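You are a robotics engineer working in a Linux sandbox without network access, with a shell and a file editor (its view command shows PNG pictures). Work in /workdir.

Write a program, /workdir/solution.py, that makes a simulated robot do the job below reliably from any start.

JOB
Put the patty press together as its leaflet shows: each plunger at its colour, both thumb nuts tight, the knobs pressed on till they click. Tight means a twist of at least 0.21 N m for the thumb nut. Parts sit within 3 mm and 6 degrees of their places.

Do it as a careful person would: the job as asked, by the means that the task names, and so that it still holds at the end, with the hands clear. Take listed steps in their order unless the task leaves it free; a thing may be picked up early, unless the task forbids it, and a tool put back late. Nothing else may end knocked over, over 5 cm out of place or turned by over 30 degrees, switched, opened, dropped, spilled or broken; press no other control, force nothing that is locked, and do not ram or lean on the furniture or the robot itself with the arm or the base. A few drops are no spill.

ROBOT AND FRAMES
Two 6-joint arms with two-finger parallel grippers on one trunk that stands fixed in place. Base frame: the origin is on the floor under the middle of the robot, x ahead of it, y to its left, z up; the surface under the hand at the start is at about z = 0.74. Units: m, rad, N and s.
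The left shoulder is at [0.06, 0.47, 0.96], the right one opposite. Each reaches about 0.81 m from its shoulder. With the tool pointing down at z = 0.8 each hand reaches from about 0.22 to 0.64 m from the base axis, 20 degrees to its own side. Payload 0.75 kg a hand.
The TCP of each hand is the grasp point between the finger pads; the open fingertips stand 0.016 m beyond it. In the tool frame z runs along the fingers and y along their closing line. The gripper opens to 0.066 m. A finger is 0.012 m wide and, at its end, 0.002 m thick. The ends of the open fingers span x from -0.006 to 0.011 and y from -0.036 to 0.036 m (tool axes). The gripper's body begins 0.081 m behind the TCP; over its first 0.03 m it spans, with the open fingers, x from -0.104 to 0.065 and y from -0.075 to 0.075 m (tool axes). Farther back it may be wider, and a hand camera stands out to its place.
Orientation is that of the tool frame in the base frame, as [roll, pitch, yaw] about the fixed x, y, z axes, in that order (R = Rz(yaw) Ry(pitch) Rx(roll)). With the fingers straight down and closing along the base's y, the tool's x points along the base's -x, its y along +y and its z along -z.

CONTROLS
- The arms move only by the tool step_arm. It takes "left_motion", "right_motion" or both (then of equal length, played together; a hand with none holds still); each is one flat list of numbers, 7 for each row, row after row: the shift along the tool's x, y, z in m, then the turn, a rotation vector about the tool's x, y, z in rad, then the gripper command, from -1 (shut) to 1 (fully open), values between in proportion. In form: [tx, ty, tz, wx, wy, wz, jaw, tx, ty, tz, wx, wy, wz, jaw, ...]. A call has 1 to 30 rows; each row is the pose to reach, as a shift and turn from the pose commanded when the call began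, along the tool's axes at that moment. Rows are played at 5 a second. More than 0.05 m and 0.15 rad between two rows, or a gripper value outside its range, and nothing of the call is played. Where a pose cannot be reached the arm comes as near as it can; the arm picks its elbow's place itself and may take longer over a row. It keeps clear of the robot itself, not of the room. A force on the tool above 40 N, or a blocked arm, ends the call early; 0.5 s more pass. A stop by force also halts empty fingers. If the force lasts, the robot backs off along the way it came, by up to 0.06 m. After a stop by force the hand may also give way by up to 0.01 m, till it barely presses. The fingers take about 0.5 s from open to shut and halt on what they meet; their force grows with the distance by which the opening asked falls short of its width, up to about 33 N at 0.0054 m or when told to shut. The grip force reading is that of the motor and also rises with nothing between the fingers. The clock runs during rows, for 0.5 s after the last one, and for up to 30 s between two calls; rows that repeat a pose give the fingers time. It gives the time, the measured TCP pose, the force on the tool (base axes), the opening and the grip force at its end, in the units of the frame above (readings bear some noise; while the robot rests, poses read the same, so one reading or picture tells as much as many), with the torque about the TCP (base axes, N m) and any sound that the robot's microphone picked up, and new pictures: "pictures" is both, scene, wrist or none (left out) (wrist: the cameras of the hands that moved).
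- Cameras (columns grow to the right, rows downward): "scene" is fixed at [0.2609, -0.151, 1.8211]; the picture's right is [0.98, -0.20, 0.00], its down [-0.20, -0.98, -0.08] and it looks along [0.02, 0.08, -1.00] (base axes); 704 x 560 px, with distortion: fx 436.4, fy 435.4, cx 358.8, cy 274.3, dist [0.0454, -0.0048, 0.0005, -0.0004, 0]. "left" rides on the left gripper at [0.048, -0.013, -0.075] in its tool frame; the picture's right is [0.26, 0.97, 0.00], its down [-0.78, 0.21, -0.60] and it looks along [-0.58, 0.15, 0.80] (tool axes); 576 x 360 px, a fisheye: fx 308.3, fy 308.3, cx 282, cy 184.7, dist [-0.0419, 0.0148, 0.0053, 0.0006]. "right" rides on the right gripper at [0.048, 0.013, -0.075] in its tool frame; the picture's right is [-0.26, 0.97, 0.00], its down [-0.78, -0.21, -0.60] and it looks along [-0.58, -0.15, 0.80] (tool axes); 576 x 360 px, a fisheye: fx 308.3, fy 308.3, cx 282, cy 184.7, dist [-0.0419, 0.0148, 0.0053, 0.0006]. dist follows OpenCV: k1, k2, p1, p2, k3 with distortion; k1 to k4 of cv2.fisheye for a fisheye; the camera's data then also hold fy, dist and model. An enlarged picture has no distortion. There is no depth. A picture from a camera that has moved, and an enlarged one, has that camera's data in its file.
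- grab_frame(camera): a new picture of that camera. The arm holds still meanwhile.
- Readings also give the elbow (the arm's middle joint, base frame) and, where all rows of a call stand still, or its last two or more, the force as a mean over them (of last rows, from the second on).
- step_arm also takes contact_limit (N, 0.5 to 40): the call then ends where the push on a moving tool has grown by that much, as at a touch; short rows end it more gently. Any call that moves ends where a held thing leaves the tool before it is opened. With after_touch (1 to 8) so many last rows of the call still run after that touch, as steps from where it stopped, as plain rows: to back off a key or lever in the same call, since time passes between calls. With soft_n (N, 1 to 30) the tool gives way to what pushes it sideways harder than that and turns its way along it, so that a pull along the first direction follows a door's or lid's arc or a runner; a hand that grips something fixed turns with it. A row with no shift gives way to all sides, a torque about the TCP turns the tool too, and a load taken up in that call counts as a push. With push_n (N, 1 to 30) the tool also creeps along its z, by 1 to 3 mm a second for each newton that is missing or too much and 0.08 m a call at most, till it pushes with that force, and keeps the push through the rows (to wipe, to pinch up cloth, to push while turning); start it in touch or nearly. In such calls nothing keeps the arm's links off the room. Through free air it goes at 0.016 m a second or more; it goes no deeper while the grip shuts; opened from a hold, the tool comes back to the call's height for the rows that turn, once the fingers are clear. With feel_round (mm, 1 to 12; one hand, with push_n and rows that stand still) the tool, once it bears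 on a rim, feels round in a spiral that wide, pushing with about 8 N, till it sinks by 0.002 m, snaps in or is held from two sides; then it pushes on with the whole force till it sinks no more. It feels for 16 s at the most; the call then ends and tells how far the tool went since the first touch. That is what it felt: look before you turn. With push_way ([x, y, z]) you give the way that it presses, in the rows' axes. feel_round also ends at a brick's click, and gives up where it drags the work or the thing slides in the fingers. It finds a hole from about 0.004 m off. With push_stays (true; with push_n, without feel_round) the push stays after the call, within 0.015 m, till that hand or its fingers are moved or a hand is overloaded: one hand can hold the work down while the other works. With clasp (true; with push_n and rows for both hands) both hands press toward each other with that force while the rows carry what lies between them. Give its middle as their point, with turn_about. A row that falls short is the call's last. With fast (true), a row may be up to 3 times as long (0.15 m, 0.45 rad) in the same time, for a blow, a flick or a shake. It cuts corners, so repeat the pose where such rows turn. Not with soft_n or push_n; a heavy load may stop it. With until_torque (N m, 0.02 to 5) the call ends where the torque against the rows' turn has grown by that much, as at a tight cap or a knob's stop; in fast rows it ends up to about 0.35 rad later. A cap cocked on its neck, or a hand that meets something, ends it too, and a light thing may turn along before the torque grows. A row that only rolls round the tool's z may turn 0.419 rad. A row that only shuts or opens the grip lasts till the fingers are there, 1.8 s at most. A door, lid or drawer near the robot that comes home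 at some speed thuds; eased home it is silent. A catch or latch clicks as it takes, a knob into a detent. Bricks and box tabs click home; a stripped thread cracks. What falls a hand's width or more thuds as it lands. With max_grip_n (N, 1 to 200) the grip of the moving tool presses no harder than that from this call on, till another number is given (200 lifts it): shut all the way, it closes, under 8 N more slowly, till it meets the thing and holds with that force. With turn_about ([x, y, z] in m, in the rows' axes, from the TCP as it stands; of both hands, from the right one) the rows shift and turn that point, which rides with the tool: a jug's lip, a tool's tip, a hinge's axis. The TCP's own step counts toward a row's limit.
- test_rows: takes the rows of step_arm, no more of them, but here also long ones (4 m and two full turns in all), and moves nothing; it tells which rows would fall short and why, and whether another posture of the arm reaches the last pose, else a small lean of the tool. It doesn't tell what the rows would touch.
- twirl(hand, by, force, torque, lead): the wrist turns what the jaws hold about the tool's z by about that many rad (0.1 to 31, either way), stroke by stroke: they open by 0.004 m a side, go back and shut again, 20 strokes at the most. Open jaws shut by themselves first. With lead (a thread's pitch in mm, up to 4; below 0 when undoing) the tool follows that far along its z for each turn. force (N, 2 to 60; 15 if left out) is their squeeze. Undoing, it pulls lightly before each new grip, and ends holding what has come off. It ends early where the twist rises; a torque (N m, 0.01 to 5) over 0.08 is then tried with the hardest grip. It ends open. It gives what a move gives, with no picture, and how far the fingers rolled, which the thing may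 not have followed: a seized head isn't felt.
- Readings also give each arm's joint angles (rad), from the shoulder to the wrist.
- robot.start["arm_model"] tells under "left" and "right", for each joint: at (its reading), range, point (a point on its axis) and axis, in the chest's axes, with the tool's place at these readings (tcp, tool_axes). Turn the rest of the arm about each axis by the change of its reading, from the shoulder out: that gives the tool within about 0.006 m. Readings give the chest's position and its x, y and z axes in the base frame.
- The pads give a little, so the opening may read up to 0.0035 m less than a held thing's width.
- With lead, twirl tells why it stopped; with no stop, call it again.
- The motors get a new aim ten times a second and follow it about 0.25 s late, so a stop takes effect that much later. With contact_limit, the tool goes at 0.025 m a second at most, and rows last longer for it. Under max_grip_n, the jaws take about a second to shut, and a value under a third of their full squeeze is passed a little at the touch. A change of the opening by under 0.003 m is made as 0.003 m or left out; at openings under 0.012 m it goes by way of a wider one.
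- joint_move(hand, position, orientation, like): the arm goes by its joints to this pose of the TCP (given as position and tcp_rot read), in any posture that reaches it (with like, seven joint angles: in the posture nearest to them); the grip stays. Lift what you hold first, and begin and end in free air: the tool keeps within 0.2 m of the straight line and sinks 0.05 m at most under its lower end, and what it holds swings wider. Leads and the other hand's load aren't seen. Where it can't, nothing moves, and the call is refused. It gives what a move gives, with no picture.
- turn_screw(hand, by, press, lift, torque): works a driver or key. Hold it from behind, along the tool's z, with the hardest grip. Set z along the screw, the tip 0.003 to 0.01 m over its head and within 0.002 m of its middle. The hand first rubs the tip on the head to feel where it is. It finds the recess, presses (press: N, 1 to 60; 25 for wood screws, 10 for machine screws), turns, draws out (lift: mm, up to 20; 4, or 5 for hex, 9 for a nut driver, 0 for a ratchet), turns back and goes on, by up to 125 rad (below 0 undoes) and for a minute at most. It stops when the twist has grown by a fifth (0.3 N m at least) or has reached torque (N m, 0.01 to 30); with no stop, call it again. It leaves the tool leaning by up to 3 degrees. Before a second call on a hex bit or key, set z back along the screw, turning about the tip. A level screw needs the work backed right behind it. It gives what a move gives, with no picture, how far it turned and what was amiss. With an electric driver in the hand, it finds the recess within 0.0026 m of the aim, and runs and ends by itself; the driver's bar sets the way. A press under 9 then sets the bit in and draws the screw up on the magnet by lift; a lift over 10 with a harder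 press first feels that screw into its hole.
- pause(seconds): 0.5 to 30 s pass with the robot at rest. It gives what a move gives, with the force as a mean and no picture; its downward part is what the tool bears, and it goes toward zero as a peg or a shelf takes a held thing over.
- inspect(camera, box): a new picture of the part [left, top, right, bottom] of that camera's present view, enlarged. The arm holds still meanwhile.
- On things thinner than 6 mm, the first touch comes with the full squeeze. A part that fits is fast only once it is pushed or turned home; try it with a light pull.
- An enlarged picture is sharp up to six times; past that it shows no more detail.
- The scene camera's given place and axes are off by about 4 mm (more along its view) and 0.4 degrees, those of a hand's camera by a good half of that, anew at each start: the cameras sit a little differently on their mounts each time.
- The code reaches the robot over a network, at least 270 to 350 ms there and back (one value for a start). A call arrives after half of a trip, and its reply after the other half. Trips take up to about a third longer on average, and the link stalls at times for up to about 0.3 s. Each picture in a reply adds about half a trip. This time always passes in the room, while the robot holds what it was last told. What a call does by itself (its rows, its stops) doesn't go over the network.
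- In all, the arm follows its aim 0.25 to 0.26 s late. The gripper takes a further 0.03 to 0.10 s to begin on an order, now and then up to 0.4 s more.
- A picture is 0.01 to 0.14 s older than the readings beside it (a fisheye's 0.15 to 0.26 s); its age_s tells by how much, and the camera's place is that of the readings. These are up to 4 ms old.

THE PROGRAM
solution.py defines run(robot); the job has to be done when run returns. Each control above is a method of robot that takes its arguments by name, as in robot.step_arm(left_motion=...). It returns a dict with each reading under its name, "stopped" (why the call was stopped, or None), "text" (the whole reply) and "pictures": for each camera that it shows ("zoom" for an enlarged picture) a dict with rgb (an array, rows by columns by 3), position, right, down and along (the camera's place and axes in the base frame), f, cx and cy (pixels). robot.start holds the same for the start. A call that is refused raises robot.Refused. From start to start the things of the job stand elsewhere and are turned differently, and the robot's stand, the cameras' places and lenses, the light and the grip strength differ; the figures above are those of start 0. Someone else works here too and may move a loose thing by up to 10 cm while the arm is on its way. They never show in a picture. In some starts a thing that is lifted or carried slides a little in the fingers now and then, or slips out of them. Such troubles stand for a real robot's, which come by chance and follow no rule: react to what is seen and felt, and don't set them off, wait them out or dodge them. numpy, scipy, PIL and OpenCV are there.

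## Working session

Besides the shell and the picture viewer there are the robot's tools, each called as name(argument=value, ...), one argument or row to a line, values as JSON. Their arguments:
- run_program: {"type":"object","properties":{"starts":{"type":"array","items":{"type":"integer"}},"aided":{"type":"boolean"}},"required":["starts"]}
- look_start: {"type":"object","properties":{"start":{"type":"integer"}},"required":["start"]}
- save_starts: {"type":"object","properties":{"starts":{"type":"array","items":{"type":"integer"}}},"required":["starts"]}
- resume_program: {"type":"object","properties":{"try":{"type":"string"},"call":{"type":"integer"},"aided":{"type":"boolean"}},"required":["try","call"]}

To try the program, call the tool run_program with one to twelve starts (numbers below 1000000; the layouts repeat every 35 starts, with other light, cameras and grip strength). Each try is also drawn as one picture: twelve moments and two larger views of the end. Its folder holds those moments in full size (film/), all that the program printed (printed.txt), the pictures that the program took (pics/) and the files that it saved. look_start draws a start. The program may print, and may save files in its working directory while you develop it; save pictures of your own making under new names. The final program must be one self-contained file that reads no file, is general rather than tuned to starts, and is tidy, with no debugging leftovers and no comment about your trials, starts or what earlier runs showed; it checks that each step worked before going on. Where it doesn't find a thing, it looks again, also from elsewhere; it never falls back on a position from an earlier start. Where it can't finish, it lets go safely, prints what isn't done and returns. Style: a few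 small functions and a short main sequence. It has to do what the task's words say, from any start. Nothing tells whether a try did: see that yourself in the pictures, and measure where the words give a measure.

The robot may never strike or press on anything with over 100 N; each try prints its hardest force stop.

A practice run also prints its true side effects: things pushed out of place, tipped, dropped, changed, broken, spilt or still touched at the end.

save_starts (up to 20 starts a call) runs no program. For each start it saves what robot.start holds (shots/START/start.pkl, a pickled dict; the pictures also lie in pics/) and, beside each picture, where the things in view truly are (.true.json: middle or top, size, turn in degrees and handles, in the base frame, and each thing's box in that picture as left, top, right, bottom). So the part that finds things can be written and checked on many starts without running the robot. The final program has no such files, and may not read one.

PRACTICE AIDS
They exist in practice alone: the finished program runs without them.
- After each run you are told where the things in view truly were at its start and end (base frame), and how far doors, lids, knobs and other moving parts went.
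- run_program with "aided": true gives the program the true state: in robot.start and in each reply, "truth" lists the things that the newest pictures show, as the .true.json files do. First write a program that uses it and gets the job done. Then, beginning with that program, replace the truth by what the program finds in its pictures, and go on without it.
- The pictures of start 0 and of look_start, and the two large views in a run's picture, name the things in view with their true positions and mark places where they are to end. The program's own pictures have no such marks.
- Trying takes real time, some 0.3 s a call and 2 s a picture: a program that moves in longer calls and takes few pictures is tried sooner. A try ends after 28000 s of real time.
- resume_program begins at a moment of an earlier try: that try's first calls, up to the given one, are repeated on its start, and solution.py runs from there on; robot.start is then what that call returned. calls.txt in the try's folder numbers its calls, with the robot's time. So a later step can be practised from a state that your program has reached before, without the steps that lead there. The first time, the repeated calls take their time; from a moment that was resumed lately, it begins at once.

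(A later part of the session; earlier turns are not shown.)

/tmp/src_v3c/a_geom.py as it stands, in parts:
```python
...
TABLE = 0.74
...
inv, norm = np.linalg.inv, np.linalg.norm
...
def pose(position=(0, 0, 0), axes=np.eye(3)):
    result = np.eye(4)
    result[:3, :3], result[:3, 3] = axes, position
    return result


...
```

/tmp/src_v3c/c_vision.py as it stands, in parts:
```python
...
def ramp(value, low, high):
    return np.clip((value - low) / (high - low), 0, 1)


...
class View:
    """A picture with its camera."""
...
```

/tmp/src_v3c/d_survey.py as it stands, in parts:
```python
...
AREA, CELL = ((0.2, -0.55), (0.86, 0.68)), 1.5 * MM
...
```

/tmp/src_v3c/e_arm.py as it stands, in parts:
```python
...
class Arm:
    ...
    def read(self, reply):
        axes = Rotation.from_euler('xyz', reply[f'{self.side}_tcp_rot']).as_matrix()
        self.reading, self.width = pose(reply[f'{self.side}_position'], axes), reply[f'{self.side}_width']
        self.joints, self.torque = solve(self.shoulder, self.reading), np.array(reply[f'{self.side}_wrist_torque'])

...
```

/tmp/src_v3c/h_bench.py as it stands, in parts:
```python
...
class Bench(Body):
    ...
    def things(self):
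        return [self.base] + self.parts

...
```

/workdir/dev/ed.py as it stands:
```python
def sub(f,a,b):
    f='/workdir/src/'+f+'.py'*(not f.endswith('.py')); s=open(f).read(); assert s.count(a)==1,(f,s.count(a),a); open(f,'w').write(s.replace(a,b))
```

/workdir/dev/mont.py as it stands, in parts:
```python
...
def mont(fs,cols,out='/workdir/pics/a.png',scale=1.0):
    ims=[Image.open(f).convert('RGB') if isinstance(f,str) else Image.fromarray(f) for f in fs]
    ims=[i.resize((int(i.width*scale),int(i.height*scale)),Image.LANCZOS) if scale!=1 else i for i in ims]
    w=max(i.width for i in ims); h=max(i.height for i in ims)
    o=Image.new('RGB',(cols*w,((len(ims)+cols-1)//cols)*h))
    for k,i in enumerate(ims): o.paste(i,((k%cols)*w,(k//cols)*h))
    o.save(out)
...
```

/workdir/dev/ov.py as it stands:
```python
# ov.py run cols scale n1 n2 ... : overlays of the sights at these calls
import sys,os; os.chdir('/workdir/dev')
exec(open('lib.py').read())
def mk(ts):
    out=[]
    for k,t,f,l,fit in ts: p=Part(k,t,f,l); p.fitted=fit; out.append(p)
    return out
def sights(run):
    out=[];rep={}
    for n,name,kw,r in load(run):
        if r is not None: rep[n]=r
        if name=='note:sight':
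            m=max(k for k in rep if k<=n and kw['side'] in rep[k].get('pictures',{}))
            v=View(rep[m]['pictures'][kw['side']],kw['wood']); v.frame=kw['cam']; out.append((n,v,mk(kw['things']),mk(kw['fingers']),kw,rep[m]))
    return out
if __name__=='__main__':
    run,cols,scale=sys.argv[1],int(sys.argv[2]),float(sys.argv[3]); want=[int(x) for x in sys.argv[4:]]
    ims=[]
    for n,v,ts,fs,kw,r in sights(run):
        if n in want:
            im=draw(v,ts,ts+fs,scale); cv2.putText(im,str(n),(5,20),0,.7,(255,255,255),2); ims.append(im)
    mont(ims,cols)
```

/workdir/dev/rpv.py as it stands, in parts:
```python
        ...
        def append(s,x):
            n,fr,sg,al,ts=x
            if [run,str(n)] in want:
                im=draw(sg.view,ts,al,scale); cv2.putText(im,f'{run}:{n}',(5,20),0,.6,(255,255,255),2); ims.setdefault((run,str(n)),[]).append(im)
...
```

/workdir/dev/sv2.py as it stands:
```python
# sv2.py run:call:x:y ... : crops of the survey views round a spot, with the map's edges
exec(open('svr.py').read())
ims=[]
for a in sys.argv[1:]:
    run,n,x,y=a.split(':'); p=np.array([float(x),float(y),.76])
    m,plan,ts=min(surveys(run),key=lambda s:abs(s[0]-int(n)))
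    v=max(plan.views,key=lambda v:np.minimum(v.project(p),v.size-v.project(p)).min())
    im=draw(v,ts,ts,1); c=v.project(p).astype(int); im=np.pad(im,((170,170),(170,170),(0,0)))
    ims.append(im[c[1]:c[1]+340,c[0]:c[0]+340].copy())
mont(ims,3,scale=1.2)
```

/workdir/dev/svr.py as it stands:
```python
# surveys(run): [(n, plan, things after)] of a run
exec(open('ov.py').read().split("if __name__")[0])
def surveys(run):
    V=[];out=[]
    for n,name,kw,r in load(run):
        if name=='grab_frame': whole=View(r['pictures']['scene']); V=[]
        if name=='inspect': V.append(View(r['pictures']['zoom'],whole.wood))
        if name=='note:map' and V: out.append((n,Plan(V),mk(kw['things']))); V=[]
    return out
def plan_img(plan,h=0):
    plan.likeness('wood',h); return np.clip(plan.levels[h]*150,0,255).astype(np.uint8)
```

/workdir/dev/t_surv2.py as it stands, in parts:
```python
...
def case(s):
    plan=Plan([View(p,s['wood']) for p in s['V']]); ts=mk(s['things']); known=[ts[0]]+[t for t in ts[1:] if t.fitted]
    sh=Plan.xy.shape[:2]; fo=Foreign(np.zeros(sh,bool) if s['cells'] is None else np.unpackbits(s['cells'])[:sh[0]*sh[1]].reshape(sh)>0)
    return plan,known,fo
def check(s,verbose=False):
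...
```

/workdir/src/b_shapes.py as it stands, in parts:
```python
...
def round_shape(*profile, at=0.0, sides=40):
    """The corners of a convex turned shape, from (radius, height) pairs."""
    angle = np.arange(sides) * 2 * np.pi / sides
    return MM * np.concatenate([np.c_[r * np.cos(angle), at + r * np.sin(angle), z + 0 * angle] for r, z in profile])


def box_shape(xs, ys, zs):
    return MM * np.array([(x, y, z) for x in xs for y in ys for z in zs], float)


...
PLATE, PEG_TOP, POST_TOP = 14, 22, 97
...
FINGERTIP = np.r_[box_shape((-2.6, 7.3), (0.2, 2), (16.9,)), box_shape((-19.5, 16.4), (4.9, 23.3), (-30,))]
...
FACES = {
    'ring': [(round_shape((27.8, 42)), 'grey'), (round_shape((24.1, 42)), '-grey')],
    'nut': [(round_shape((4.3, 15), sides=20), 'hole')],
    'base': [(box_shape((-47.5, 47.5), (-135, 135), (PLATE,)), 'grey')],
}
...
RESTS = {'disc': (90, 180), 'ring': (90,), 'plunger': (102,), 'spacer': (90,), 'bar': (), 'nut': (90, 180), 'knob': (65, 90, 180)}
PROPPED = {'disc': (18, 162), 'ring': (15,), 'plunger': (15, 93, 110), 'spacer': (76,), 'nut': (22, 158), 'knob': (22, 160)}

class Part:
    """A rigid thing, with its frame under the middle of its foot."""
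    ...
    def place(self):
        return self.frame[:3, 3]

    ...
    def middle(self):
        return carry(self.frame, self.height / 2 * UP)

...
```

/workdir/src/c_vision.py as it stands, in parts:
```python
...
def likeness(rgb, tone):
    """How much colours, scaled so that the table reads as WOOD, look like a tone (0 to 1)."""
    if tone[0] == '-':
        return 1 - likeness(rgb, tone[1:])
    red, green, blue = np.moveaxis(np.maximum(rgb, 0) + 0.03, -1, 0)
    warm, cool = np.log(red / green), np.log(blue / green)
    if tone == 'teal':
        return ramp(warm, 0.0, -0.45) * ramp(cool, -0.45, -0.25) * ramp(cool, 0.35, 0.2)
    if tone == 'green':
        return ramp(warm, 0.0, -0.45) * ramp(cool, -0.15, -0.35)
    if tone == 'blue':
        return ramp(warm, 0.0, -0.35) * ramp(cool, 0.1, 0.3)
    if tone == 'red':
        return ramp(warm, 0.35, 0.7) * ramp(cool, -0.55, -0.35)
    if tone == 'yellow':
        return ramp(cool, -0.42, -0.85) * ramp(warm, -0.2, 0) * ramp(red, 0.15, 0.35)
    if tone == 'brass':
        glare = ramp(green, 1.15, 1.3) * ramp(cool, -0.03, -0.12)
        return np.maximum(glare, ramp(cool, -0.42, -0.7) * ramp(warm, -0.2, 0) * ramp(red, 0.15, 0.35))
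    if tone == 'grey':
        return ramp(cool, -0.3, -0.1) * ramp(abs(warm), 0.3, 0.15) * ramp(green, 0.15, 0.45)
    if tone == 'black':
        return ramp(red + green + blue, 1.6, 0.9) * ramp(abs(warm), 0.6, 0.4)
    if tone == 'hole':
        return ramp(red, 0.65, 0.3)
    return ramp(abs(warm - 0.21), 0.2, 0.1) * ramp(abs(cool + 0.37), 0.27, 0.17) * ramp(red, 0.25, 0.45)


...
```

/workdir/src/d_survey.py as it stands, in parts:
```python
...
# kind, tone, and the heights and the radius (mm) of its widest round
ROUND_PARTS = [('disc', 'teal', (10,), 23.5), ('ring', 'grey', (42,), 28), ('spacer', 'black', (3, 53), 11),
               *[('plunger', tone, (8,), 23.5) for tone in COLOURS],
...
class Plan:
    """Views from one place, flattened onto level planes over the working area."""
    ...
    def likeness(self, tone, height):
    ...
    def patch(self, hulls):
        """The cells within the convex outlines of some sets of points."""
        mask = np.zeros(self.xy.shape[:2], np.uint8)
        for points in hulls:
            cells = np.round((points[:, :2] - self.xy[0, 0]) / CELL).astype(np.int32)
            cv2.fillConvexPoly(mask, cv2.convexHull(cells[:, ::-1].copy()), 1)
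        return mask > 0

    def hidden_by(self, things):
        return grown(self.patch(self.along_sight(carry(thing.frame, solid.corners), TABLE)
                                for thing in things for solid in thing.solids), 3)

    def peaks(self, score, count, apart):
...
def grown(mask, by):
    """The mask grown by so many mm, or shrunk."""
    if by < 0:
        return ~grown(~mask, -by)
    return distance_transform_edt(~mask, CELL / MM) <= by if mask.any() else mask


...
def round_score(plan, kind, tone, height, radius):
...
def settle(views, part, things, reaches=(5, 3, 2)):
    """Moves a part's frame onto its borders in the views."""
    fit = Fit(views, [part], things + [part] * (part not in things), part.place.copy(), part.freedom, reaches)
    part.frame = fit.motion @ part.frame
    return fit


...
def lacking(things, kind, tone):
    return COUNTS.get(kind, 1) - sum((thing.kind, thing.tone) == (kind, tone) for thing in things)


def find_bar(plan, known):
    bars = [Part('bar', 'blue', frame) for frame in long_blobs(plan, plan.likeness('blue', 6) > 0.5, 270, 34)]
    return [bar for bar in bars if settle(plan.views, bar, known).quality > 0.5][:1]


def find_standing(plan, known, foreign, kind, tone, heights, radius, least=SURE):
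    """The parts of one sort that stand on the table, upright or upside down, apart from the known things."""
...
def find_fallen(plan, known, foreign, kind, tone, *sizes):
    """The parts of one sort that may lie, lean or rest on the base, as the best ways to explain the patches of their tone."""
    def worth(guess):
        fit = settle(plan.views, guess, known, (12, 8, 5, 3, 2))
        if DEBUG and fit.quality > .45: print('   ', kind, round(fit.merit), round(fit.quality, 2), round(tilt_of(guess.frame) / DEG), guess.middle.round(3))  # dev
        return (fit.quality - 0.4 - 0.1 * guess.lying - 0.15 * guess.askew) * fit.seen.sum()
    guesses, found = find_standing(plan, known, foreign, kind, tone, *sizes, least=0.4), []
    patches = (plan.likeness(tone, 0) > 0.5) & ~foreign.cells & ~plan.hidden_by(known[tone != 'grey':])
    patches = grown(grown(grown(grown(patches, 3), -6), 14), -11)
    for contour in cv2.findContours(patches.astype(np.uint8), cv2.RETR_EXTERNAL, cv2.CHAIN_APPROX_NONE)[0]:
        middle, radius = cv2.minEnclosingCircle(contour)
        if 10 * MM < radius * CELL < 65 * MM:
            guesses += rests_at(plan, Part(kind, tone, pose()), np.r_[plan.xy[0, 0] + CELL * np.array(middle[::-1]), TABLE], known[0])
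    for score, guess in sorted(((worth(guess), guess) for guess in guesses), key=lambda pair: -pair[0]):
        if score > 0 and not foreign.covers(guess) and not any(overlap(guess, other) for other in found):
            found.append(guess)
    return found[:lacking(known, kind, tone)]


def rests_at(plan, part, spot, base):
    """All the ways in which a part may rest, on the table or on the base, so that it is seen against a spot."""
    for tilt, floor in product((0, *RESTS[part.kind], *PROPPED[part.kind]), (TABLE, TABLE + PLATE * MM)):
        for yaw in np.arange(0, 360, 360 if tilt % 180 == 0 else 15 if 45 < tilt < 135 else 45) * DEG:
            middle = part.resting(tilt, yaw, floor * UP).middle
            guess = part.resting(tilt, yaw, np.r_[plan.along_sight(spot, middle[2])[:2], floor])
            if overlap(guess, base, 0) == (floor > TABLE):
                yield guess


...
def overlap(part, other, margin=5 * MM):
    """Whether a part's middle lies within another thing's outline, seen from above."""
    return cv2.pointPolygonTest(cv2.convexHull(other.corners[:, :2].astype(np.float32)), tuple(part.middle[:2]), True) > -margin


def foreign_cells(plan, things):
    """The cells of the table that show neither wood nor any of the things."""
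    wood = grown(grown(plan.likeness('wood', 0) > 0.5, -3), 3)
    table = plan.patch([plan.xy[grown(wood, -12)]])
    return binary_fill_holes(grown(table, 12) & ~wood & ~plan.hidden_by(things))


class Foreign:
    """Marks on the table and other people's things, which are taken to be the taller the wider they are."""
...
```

View /workdir/pics/a.png

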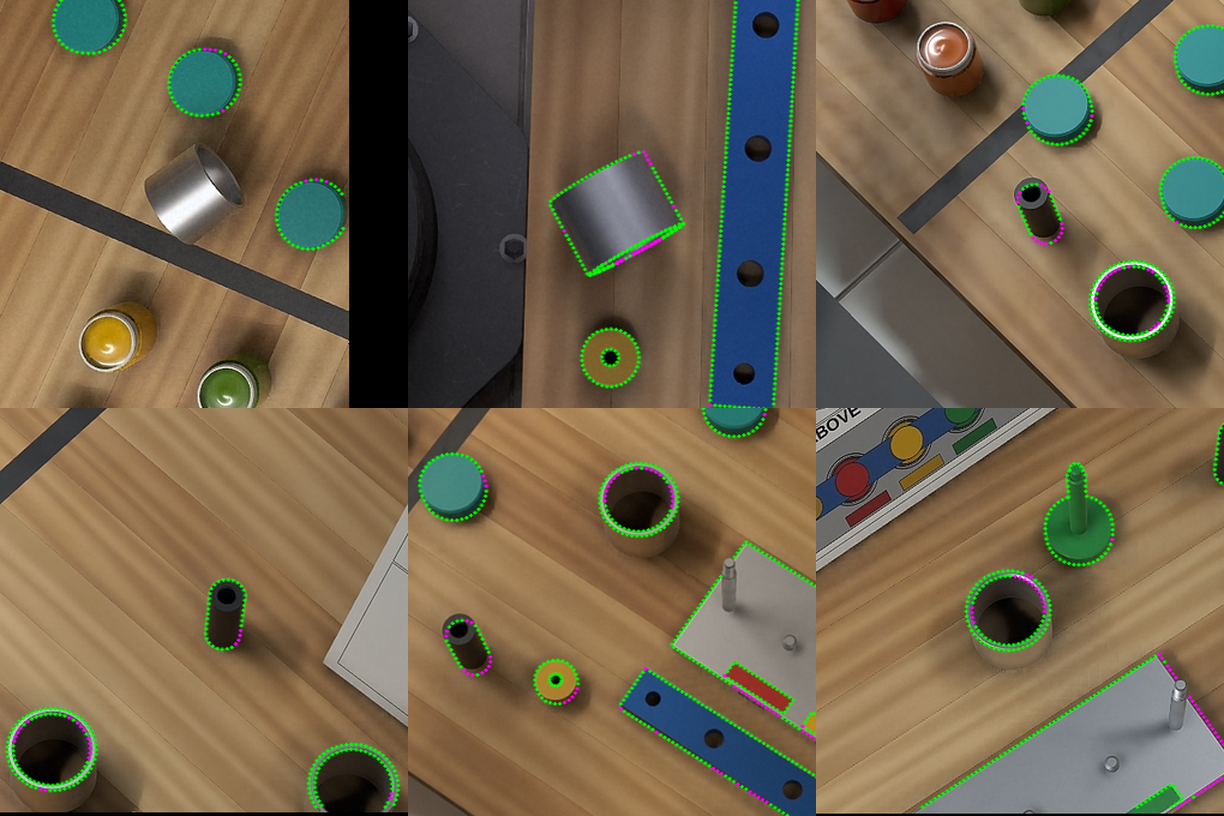

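```bash
cd /workdir/dev && python - <<'E'
from ed import sub
sub('b_shapes',"PROPPED = {'disc': (18, 162), 'ring': (15,), 'plunger': (15, 93, 110), 'spacer': (76,), 'nut': (22, 158), 'knob': (22, 160)}","PROPPED = {'plunger': (93, 110), 'spacer': (76,)}")
sub('d_survey',"*PROPPED[part.kind])","*PROPPED.get(part.kind, ()))")
sub('d_survey',"np.arange(0, 360, 360 if tilt % 180 == 0 else 15 if 45 < tilt < 135 else 45)","np.arange(0, 360, 15 if tilt % 180 else 360)")
sub('d_survey',"0.15 * guess.askew","0.05 * guess.askew")
sub('d_survey',"('spacer', 'black', (3, 53), 11)","('spacer', 'dark', (3, 53), 11)")
sub('c_vision',"""    if tone == 'hole':""","""    if tone == 'dark':
        return np.maximum(likeness(rgb, 'black'), likeness(rgb, 'grey') * ramp(red + green + blue, 2.1, 1.6))
    if tone == 'hole':""")
sub('d_survey',"settle(plan.views, bar, known).quality > 0.5]","settle(plan.views, bar, known).quality > 0.35]")
sub('d_survey',"""    guesses, found = find_standing(plan, known, foreign, kind, tone, *sizes, least=0.4), []
    patches = (plan.likeness(tone, 0) > 0.5) & ~foreign.cells & ~plan.hidden_by(known[tone != 'grey':])
""","""    standing, guesses, found = find_standing(plan, known, foreign, kind, tone, *sizes, least=0.4), [], []
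    patches = (plan.likeness('-wood' if kind == 'ring' else tone, 0) > 0.5) & ~foreign.cells & ~plan.hidden_by(known[kind != 'ring':])
""")
sub('d_survey',"for guess in guesses), key=lambda pair: -pair[0]):","for guess in standing + guesses), key=lambda pair: -pair[0]):")
sub('d_survey',"    return found[:lacking(known, kind, tone)]","    return sorted(found, key=lambda guess: not any(overlap(guess, part) for part in standing))[:lacking(known, kind, tone)]")
s=open('t_surv2.py').read()
s=s.replace("""    return plan,known,fo""","""    f=[x for x in S if x['run']==s['run']][0]
    fo=Foreign(np.zeros(sh,bool) if f is s else foreign_cells(Plan([View(p,f['wood']) for p in f['V']]),mk(f['things'])))
    return plan,known,fo""")
open('t_surv2.py','w').write(s)
E
cat > /tmp/p1.py <<'E'
exec(open('t_surv2.py').read().split("if __name__=='__main__':\n    if ':'")[0])
ims=[]
for r,n,x,y in (('023_start13',108,.52,.39),('020_start6',279,.29,-.04),('020_start13',150,.4,.29)):
    s=[s for s in S if s['run']==r and s['n']==n][0]; plan,known,fo=case(s); ts=[t for t in mk(s['things']) if not(t.kind=='ring' and norm(t.middle[:2]-(x,y))<.04)]
    i,j=((np.array([x,y])-plan.xy[0,0])/CELL).astype(int); c=lambda a:cv2.resize(np.ascontiguousarray(a[max(0,i-50):i+50,j-50:j+50]),None,fx=3,fy=3,interpolation=0)
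    plan.likeness('wood',0); ims.append(c(np.clip(plan.levels[0]*150,0,255).astype(np.uint8)))
    for tone in ('grey','-wood'):
        p=(plan.likeness(tone,0)>.5)&~fo.cells&~plan.hidden_by(ts); q=grown(grown(grown(grown(p,3),-6),14),-11)
        ims.append(c(np.dstack([p*255,q*160,fo.cells*255]).astype(np.uint8)))
mont(ims,3)
E
python /tmp/p1.py
```

```text
Traceback (most recent call last):
  File "/tmp/p1.py", line 1, in <module>
    exec(open('t_surv2.py').read().split("if __name__=='__main__':\n    if ':'")[0])
    ~~~~^^^^^^^^^^^^^^^^^^^^^^^^^^^^^^^^^^^^^^^^^^^^^^^^^^^^^^^^^^^^^^^^^^^^^^^^^^^^
  File "<string>", line 2, in <module>
  File "<string>", line 3, in <module>
  File "<string>", line 4, in <module>
ModuleNotFoundError: No module named 'ld'
```

View /workdir/pics/a.png

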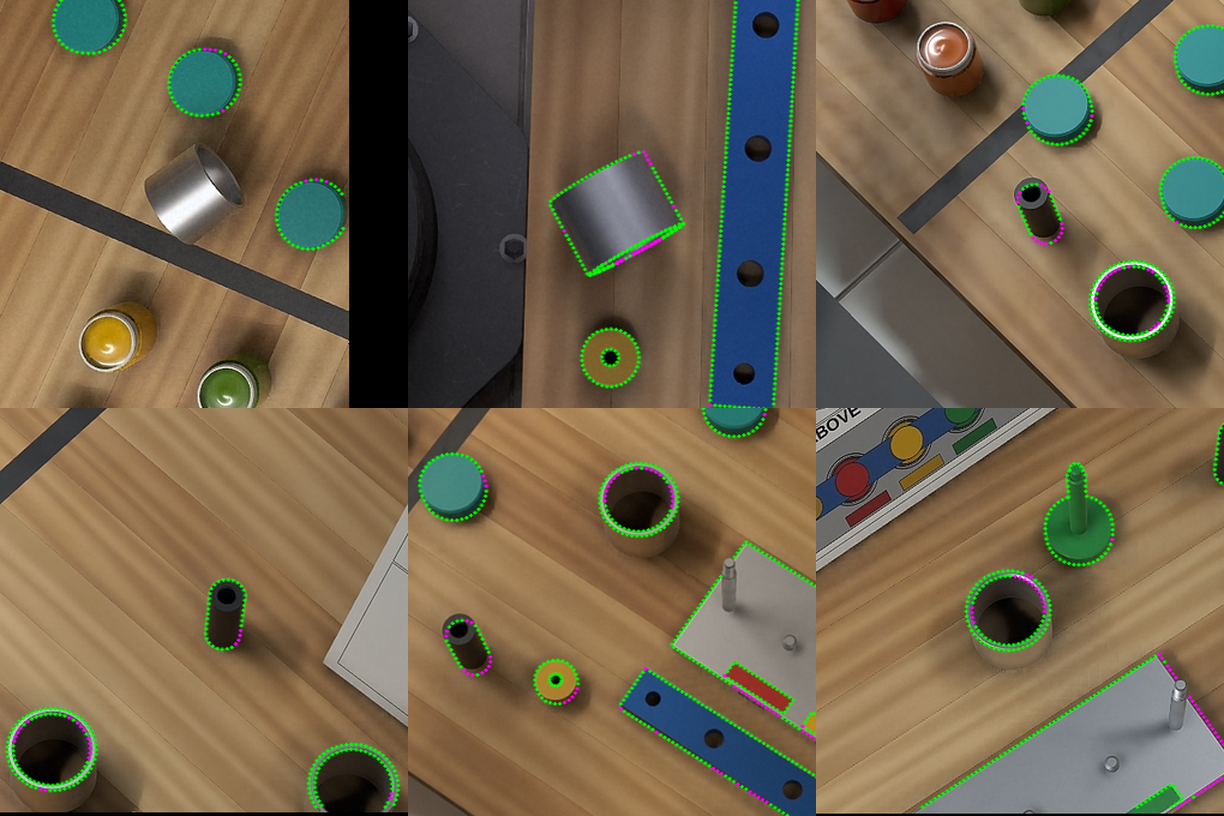

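```bash
cd /workdir/dev && PYTHONPATH=. python /tmp/p1.py
```

```text
Traceback (most recent call last):
  File "/tmp/p1.py", line 1, in <module>
    exec(open('t_surv2.py').read().split("if __name__=='__main__':\n    if ':'")[0])
    ~~~~^^^^^^^^^^^^^^^^^^^^^^^^^^^^^^^^^^^^^^^^^^^^^^^^^^^^^^^^^^^^^^^^^^^^^^^^^^^^
  File "<string>", line 2, in <module>
  File "<string>", line 3, in <module>
  File "<string>", line 3, in <module>
  File "/workdir/src/a_geom.py", line 10, in <module>
    import cv2
ModuleNotFoundError: No module named 'cv2'
```

```bash
cd /workdir/dev && echo $PYTHONPATH; cp /tmp/p1.py p1.py && python p1.py
```

```text
(no output)
```

View /workdir/pics/a.png

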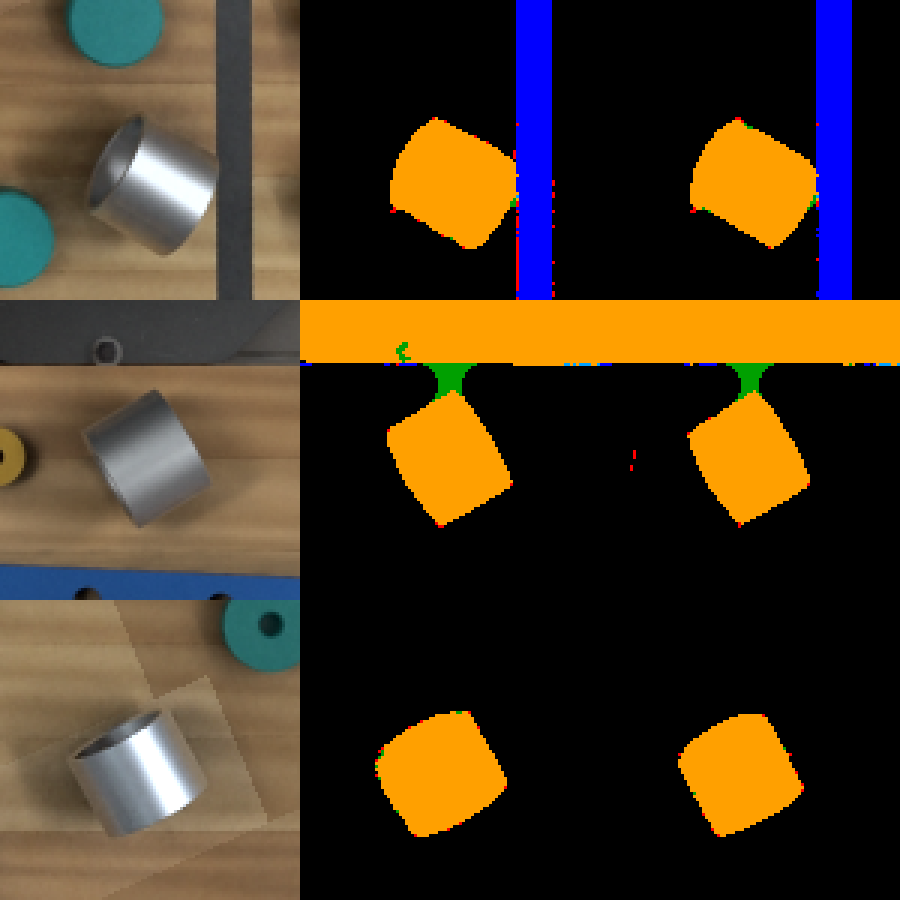

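```bash
cd /workdir/dev && python - <<'E'
from ed import sub
sub('d_survey',"""    patches = (plan.likeness('-wood' if kind == 'ring' else tone, 0) > 0.5) & ~foreign.cells & ~plan.hidden_by(known[kind != 'ring':])
""","""    patches = (plan.likeness(tone, 0) > 0.5) & plan.table & ~foreign.cells & ~plan.hidden_by(known[tone != 'grey':])
""")
sub('d_survey',"""        self.views, self.eye, self.levels = views, views[0].eye, {}
""","""        self.views, self.eye, self.levels = views, views[0].eye, {}
        self.wood = grown(grown(self.likeness('wood', 0) > 0.5, -3), 3)
        self.table = grown(self.patch([self.xy[grown(self.wood, -12)]]), 12)
""")
sub('d_survey',"""        for points in hulls:
""","""        for points in filter(len, hulls):
""")
sub('d_survey',"""def foreign_cells(plan, things):
    \"\"\"The cells of the table that show neither wood nor any of the things.\"\"\"
    wood = grown(grown(plan.likeness('wood', 0) > 0.5, -3), 3)
    table = plan.patch([plan.xy[grown(wood, -12)]])
    return binary_fill_holes(grown(table, 12) & ~wood & ~plan.hidden_by(things))
""","""def foreign_cells(plan, things):
    \"\"\"The cells of the table that show neither wood nor any of the things.\"\"\"
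    return binary_fill_holes(plan.table & ~plan.wood & ~plan.hidden_by(things))
""")
E
export OMP_NUM_THREADS=1; (python t_surv2.py 0 > /tmp/s0.txt 2>&1 & python t_surv2.py 1 > /tmp/s1.txt 2>&1; wait); sort /tmp/s0.txt /tmp/s1.txt | sed 's/ring 0>0 e[0-2] q0.[67][0-9];\?//g; s/bar 0>0 e. q0.[5-7].;\?//' | awk 'NF>4 || $3!=17'; cat /tmp/s[01].txt | awk '{print $4}' | sort -n | tail -3
```

```text
020_start13 113 17 7s disc 180>180 e2 q0.88;  
020_start13 150 17 8s disc 180>180 e2 q0.90; ring 90>90 e1 q0.86; 
020_start13 65 17 9s disc 90>90 e2 q0.96;  
020_start6 247 17 6s disc 180>180 e1 q0.97;  disc 0>0 e1 q0.53
020_start6 279 17 7s disc 180>180 e1 q0.98; ring 90>90 e0 q0.78
020_start6 71 17 5s disc 90>90 e2 q1.00; 
022_start1 11 17 20s    knob 0>0 e2 q0.80
022_start4 11 17 29s  spacer 0>0 e1 q0.74
022_start8 11 17 12s ring 0>0 e2 q0.54;  
023_start10 48 17 8s disc 90>90 e1 q0.99; 
023_start13 108 17 7s ring 90>90 e2 q0.87; 
023_start13 145 17 15s ring 90>90 e2 q0.89;  plunger 102>102 e1 q0.95
023_start13 173 17 28s ring 90>90 e2 q0.87;  plunger 102>102 e1 q0.95; spacer 90>90 e1 q0.80
023_start13 200 17 27s ring 90>90 e2 q0.87;  plunger 102>102 e1 q0.95; spacer 90>90 e1 q0.98
023_start13 261 17 19s ring 90>90 e2 q0.87;  plunger 102>102 e1 q0.96; BAD nut 90>87 e178 q0.77
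023_start13 51 17 9s disc 90>90 e1 q0.96;  
023_start6 11 17 12s  ring 0>0 e1 q0.80
023_start6 51 17 5s disc 90>90 e1 q0.85
024_start10 11 17 13s ring 0>0 e1 q0.80; ring 0>0 e1 q0.80; 
024_start5 11 17 34s plunger 0>0 e2 q0.79; 
024_start7 11 17 11s ring 0>0 e3 q0.47
025_start14 239 17 10s plunger 92>93 e1 q1.00; 
025_start15 256 17 10s  spacer 90>90 e1 q1.00
025_start17 41 17 4s BAD disc 19>0 e7 q0.97
025_start17 458 17 10s plunger 102>102 e1 q0.96
025_start17 497 17 10s plunger 102>102 e1 q0.96
025_start17 612 17 18s spacer 90>90 e1 q0.79
025_start18 11 17 8s  ring 0>0 e1 q0.80; 
025_start18 284 17 9s plunger 102>102 e1 q0.98; 
025_start19 250 17 16s plunger 96>98 e2 q0.91; plunger 0>0 e0 q0.62
28s
29s
34s
```

```bash
cd /workdir/dev && python - <<'E'
from ed import sub
sub('d_survey',"""    patches = (plan.likeness(tone, 0) > 0.5) & plan.table & ~foreign.cells & ~plan.hidden_by(known[tone != 'grey':])
""","""    explained = known if tone == 'grey' else [Part('labels', None, known[0].frame), *known[1:]]
    patches = (plan.likeness(tone, 0) > 0.5) & plan.table & ~foreign.cells & ~plan.hidden_by(explained)
""")
sub('b_shapes',"""    'tip': [FINGERTIP],
""","""    'labels': [box_shape((-45, -32), (-91, 91), (PLATE - 1, PLATE))],
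    'tip': [FINGERTIP],
""")
sub('d_survey',"fit = settle(plan.views, guess, known, (12, 8, 5, 3, 2))","fit = settle(plan.views, guess, known, (2,) if guess in standing else (12, 8, 5, 3, 2))")
E
export OMP_NUM_THREADS=1; for c in 023_start13:261 024_start7:11 022_start8:11; do echo == $c; python t_surv2.py $c | grep "^   \|^02\|^ring" | uniq | sort -k2,2nr | awk '{if(c[$1]++<5)print}' | cut -c1-150; done; python sv2.py 024_start7:11:.669:.281 024_start7:11:.312:.431 022_start8:11:.6:.3 ; grep -o "mould ring middle [^]]*]" ../runs/022_start8/printed.txt | head -3
```

```text
== 023_start13:261
    ring 314 0.87 90 [0.528 0.384 0.768]
    ring 311 0.87 90 [0.529 0.384 0.768]
    ring 288 0.83 90 [0.528 0.384 0.768]
    ring 262 0.87 90 [0.528 0.384 0.768]
023_start13 261 17 16s ring 90>90 e2 q0.87; ring 0>0 e1 q0.76; plunger 102>102 e1 q0.96; nut 90>90 e1 q0.66
    ring 259 0.86 90 [0.528 0.383 0.768]
    plunger 176 0.99 99 [0.385 0.316 0.755]
    plunger 170 0.96 102 [0.385 0.316 0.754]
    plunger 168 0.96 101 [0.383 0.314 0.769]
    plunger 165 0.93 100 [0.385 0.316 0.755]
    plunger 162 0.91 100 [0.385 0.316 0.755]
    nut 29 0.7 90 [0.578 0.17  0.755]
    nut 7 0.55 90 [0.578 0.171 0.755]
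    nut 6 0.54 90 [0.578 0.171 0.755]
    nut 2 0.51 90 [0.578 0.17  0.755]
    nut -3 0.48 180 [0.581 0.177 0.747]
== 024_start7:11
    ring 76 0.69 90 [0.404 0.526 0.768]
    ring 71 0.66 90 [0.404 0.525 0.768]
    ring 60 0.65 90 [0.403 0.529 0.768]
    ring 33 0.57 90 [0.405 0.528 0.768]
    ring 28 0.55 90 [0.405 0.527 0.768]
024_start7 11 17 12s BAD ring 0>90 e22 q0.51
== 022_start8:11
    ring 114 0.69 0 [0.374 0.196 0.761]
    ring 25 0.55 90 [0.4   0.367 0.768]
    ring 22 0.54 90 [0.4   0.367 0.768]
    ring 21 0.54 0 [0.308 0.107 0.761]
    ring 13 0.52 90 [0.399 0.368 0.768]
022_start8 11 17 13s ring 0>0 e2 q0.54; ring 0>0 e1 q0.69; bar 0>0 e1 q0.78
```

```bash
cd /workdir/dev && python sv2.py 024_start7:11:.669:.281 024_start7:11:.312:.431 022_start8:11:.308:.107 022_start1:11:.33:.2 024_start12:11:.39:.484 024_start12:11:.6:.467
```

```text
(no output)
```

View /workdir/pics/a.png

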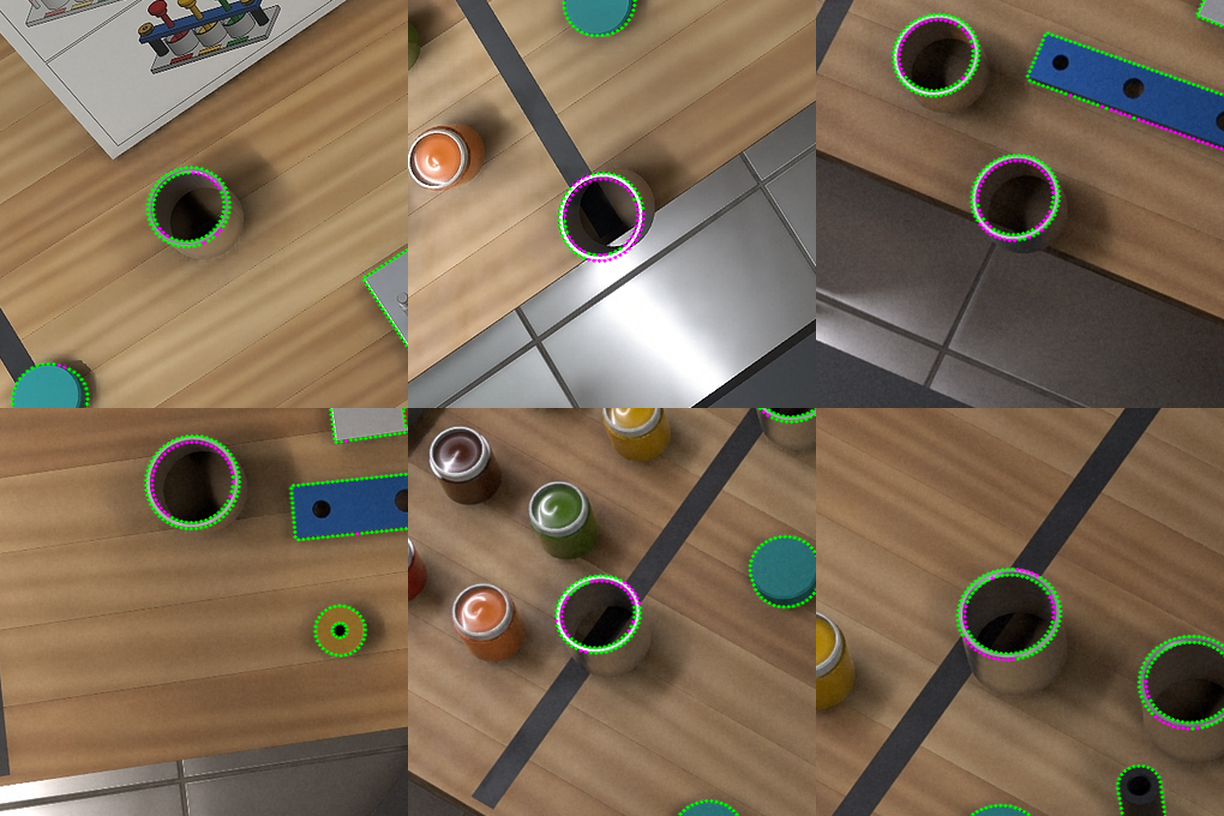

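```bash
cd /workdir/dev && cat > p2.py <<'E'
exec(open('t_surv2.py').read().split("if __name__=='__main__':\n    if ':'")[0])
_l=likeness
def likeness(rgb,tone):
    if tone=='steel': return _l(rgb,'grey')*ramp(rgb[...,1],.3,.55)
    if tone=='-steel': return 1-likeness(rgb,'steel')
    return _l(rgb,tone)
M={'cur':('grey','-grey'),'steel':('steel','-steel'),'g/any':('grey','any'),'g/hole':('grey','hole'),'any':('any','any')}
R={m:([],[]) for m in M}; done=set()
for s in S:
    k=s['run'].split('start')[1]
    if s['n']!=11 or k in done: continue
    done.add(k); plan,known,fo=case(s); ts=mk(s['things']); rings=[t for t in ts if t.kind=='ring']; known=[t for t in ts if t.kind in('base','bar','disc')]
    for xy,sc in plan.peaks(round_score(plan,'ring','grey',42,28),7,.042):
        true=any(norm(r.place[:2]-xy)<.008 for r in rings)
        for m,(a,b) in M.items():
            FACES['ring']=[(round_shape((27.8, 42)), a), (round_shape((24.1, 42)), b)]
            p=Part('ring','grey',pose([*xy,TABLE]))
            if not any(overlap(p,o) for o in known): R[m][not true].append((round(settle(plan.views,p,known).quality,2),round(sc,2)))
for m,(t,f) in R.items(): print(m,len(t),'true',np.sort([q for q,_ in t])[:8],np.median(t,0),'false',len(f),sorted(map(lambda x:tuple(map(float,x)),f))[-5:])
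print(np.sort([q for _,q in t])[:8])
E
python p2.py
```

```text
cur 60 true [0.42 0.53 0.61 0.62 0.65 0.67 0.68 0.7 ] [0.81 0.87] false 6 [(0.06, 0.1899999976158142), (0.07, 0.1599999964237213), (0.07, 0.20999999344348907), (0.09, 0.15000000596046448), (0.11, 0.1599999964237213)]
steel 60 true [0.62 0.69 0.7  0.72 0.77 0.77 0.78 0.78] [0.92 0.87] false 6 [(0.02, 0.1599999964237213), (0.03, 0.20999999344348907), (0.1, 0.1899999976158142), (0.16, 0.1599999964237213), (0.17, 0.1599999964237213)]
g/any 60 true [0.58 0.7  0.7  0.7  0.71 0.73 0.76 0.76] [0.92 0.87] false 6 [(0.09, 0.15000000596046448), (0.11, 0.1599999964237213), (0.15, 0.1899999976158142), (0.22, 0.1599999964237213), (0.26, 0.1599999964237213)]
g/hole 60 true [0.51 0.68 0.69 0.69 0.71 0.75 0.75 0.77] [0.905 0.87 ] false 6 [(0.07, 0.1599999964237213), (0.08, 0.1899999976158142), (0.09, 0.15000000596046448), (0.12, 0.1599999964237213), (0.15, 0.1599999964237213)]
any 60 true [0.69 0.69 0.72 0.76 0.76 0.76 0.77 0.78] [0.94 0.87] false 6 [(0.1, 0.15000000596046448), (0.14, 0.1599999964237213), (0.25, 0.1899999976158142), (0.28, 0.1599999964237213), (0.4, 0.1599999964237213)]
[0.49 0.65 0.71 0.73 0.73 0.74 0.75 0.76]
```

```bash
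cd /workdir/dev && python - <<'E'
from ed import sub
sub('b_shapes',"'ring': [(round_shape((27.8, 42)), 'grey'), (round_shape((24.1, 42)), '-grey')],","'ring': [(round_shape((27.8, 42)), 'steel'), (round_shape((24.1, 42)), '-steel')],")
sub('c_vision',"""    if tone == 'black':""","""    if tone == 'steel':
        return likeness(rgb, 'grey') * ramp(green, 0.3, 0.55)
    if tone == 'black':""")
sub('d_survey',"0.1 * guess.lying","0.15 * guess.lying")
E
export OMP_NUM_THREADS=1; (python t_surv2.py 0 > /tmp/s0.txt 2>&1 & python t_surv2.py 1 > /tmp/s1.txt 2>&1; wait); sort /tmp/s0.txt /tmp/s1.txt | grep -v "^[^ ]* [0-9]* 17 " ; cat /tmp/s[01].txt | grep BAD;  cat /tmp/s[01].txt | grep -o "[a-z]* 0>0 e. q0.[0-7]." | sort -k4 | awk '{if(c[$1]++<4)print}'
```

```text
025_start17 41 17 4s BAD disc 19>0 e7 q0.97
disc 0>0 e1 q0.53
bar 0>0 e0 q0.56
ring 0>0 e3 q0.56
bar 0>0 e0 q0.57
bar 0>0 e0 q0.58
bar 0>0 e0 q0.58
plunger 0>0 e0 q0.62
ring 0>0 e1 q0.69
ring 0>0 e2 q0.69
ring 0>0 e1 q0.70
spacer 0>0 e1 q0.74
plunger 0>0 e2 q0.79
```

```bash
cd /workdir/dev && cat t_plan.py; awk '$1>=338 && $1<=349' ../runs/025_start15/log.txt | cut -c1-170; python ov.py 025_start15 2 1 339 340 348
```

```text
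exec(open('lib.py').read())
import pickle,time,sys,os
from rec import _fmt
VERB=os.environ.get('V')
def log(*a): print(*[_fmt(x) for x in a]) if VERB else None
MAPS=pickle.load(open('/tmp/maps3.pkl','rb'))
def bench_of(k):
    st,ts,m,bare=MAPS[k]
    class R: start=st
    b=Bench(R); ts=[Part(*t) for t in ts]; b.base,b.parts,b.bare,b.foreign=ts[0],ts[1:],bare,Foreign(m); return b
def vacate(b,part):
    g=Plan.xy[::12,::12].reshape(-1,2); b.bare=np.unique(np.r_[b.bare,g[(norm(g-part.place[:2],axis=1)<.07)&(g[:,0]>b.bare[:,0].min())&(g[:,1]>b.bare[:,1].min())]],axis=0)
def do(b,leg):
    part=leg.part; h=leg.team[0]; vacate(b,part); part.frame=h.end@inv(h.tool)@part.frame; part.fitted=leg.seated; part.moves+=1
    return f"{part.kind[:2]}{'*'*(not leg.seated)}:"+'/'.join(f"{np.arccos(-h.tool[2,2])/DEG:.0f}({h.cost:.0f})" for h in leg.team)
if __name__=='__main__':
  for k in map(int,sys.argv[1:]):
    b=bench_of(k); t=time.time(); out=[]
    for kind in SEATS:
        try:
            while leg:=next_leg(b,kind): out.append(do(b,leg))
        except Failed as e: out.append(f'FAILED {e} {[p.place[:2].round(3) for p in b.loose if p.kind==kind]}')
    print(k,b.base.place[:2].round(2),f'{time.time()-t:.0f}s',' '.join(out),flush=True)
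338 lower 25.24 [[0.29 -0.07 28.74]]
339 lower 21.24 [[3.12 -1.36 28.05]]
340 grip red plunger 0.79 [104] [-0.37 -1.17 -0.23 -1.03 0.50 0.01]
340 locate left 0.81 426 [-0.72 -0.83 0.32 -0.16 -0.14 -0.29] [0.29 0.23 0.37 0.09 0.14 0.06]
340 refit ring 0.60 [0.11 -0.06 -0.05 -0.00 0.02 0.00]
341 grip red plunger 0.78 [104] [-0.04 0.10 0.20 0.06 0.02 -0.00]
341 locate left 0.86 394 [0.66 0.74 -0.15 0.09 0.01 0.22] [0.28 0.22 0.36 0.09 0.13 0.06]
342 align 0 [[-0.37 -0.24 -1.02 1.10 3.12 -1.59]] [-0.00]
343 lower 25.05 [[0.10 0.27 26.17]]
344 lower 21.05 [[-0.51 1.00 20.66]]
345 lower 9.05 [[-0.22 1.11 8.75]]
346 lower -1.50 [[0.31 0.53 1.45]]
348 mount [0.67 0.60] [-5.80 0.38 1.60]
348 locate left 0.75 852 [-0.60 0.48 0.18 0.02 -0.15 0.11] [0.34 0.28 0.37 0.10 0.13 0.06]
348 refit red plunger 0.00 [0.00 0.00 0.00 0.00 0.00 0.00]
348 placed red plunger [0.25 -1.87 1.45] 0.00 true [0.47, 0.139, 0.821] tilt 0 yaw 40.0
348 MISSED the red plunger is not where it was put
```

View /workdir/pics/a.png

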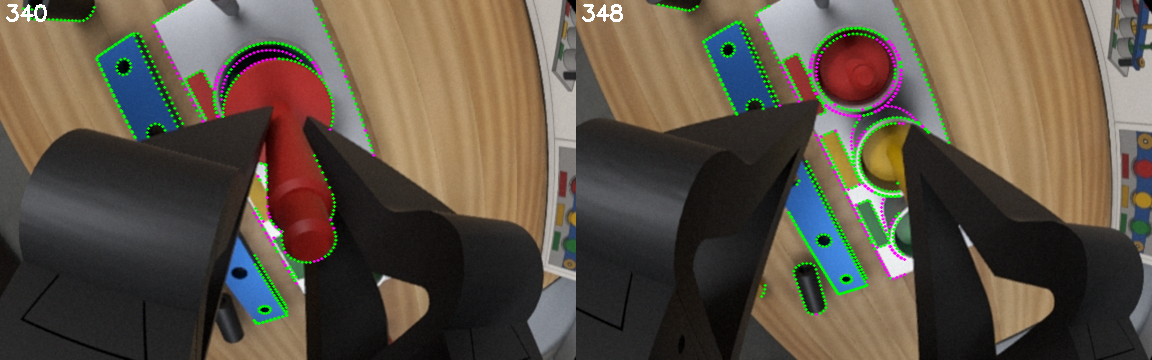

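```bash
cd /workdir/dev && grep -n "GRIPS\|\.point\b" ../src/*.py | cut -c1-170
```

```text
../src/f_plan.py:4:GRIPS = {'disc': (47, 10.5, 62), 'ring': (56, 29, 66), 'plunger': (12, 50, 30), 'spacer': (23, 41, 37),
../src/f_plan.py:6:GRIPS = {kind: namedtuple('Grip', 'width height opening')(*np.array(sizes) * MM) for kind, sizes in GRIPS.items()}
../src/f_plan.py:18:    return min((beyond + 9 * MM) / along, (GRIPS[part.kind].width / 2 + 14 * MM) / np.sqrt(1 - along ** 2))
../src/f_plan.py:54:        self.point = UP * (part.height - GRIPS['disc'].height if part.frame[2, 2] < -0.8 else GRIPS[part.kind].height)
../src/f_plan.py:61:            self.point, self.headings = self.point + (0, side * POSTS[0] * MM, 0), [-side * np.pi / 2]
../src/f_plan.py:65:        slant, foot = abs(abs(lean) - tilt_of(self.frame)), abs(self.point[2] * np.sin(lean) - 3 * MM)
../src/f_plan.py:70:        arm, (width, _, opening), room = self.arm, GRIPS[self.part.kind], np.inf
../src/f_plan.py:88:            tools = [self.frame @ grasp_pose(self.point, heading, lean) for heading in self.headings]
../src/h_bench.py:22:    return arm.opening == 0 and abs(arm.width - GRIPS[part.kind].width + 1.5 * MM) < 4 * MM
../src/h_bench.py:133:            arm.opening, arm.aim = GRIPS[part.kind].opening, tools()[index]
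../src/h_bench.py:235:        self.set_jaws(arms, GRIPS[part.kind].opening)
../src/i_job.py:194:    bench.set_jaws([arm], GRIPS['nut'].opening)
```

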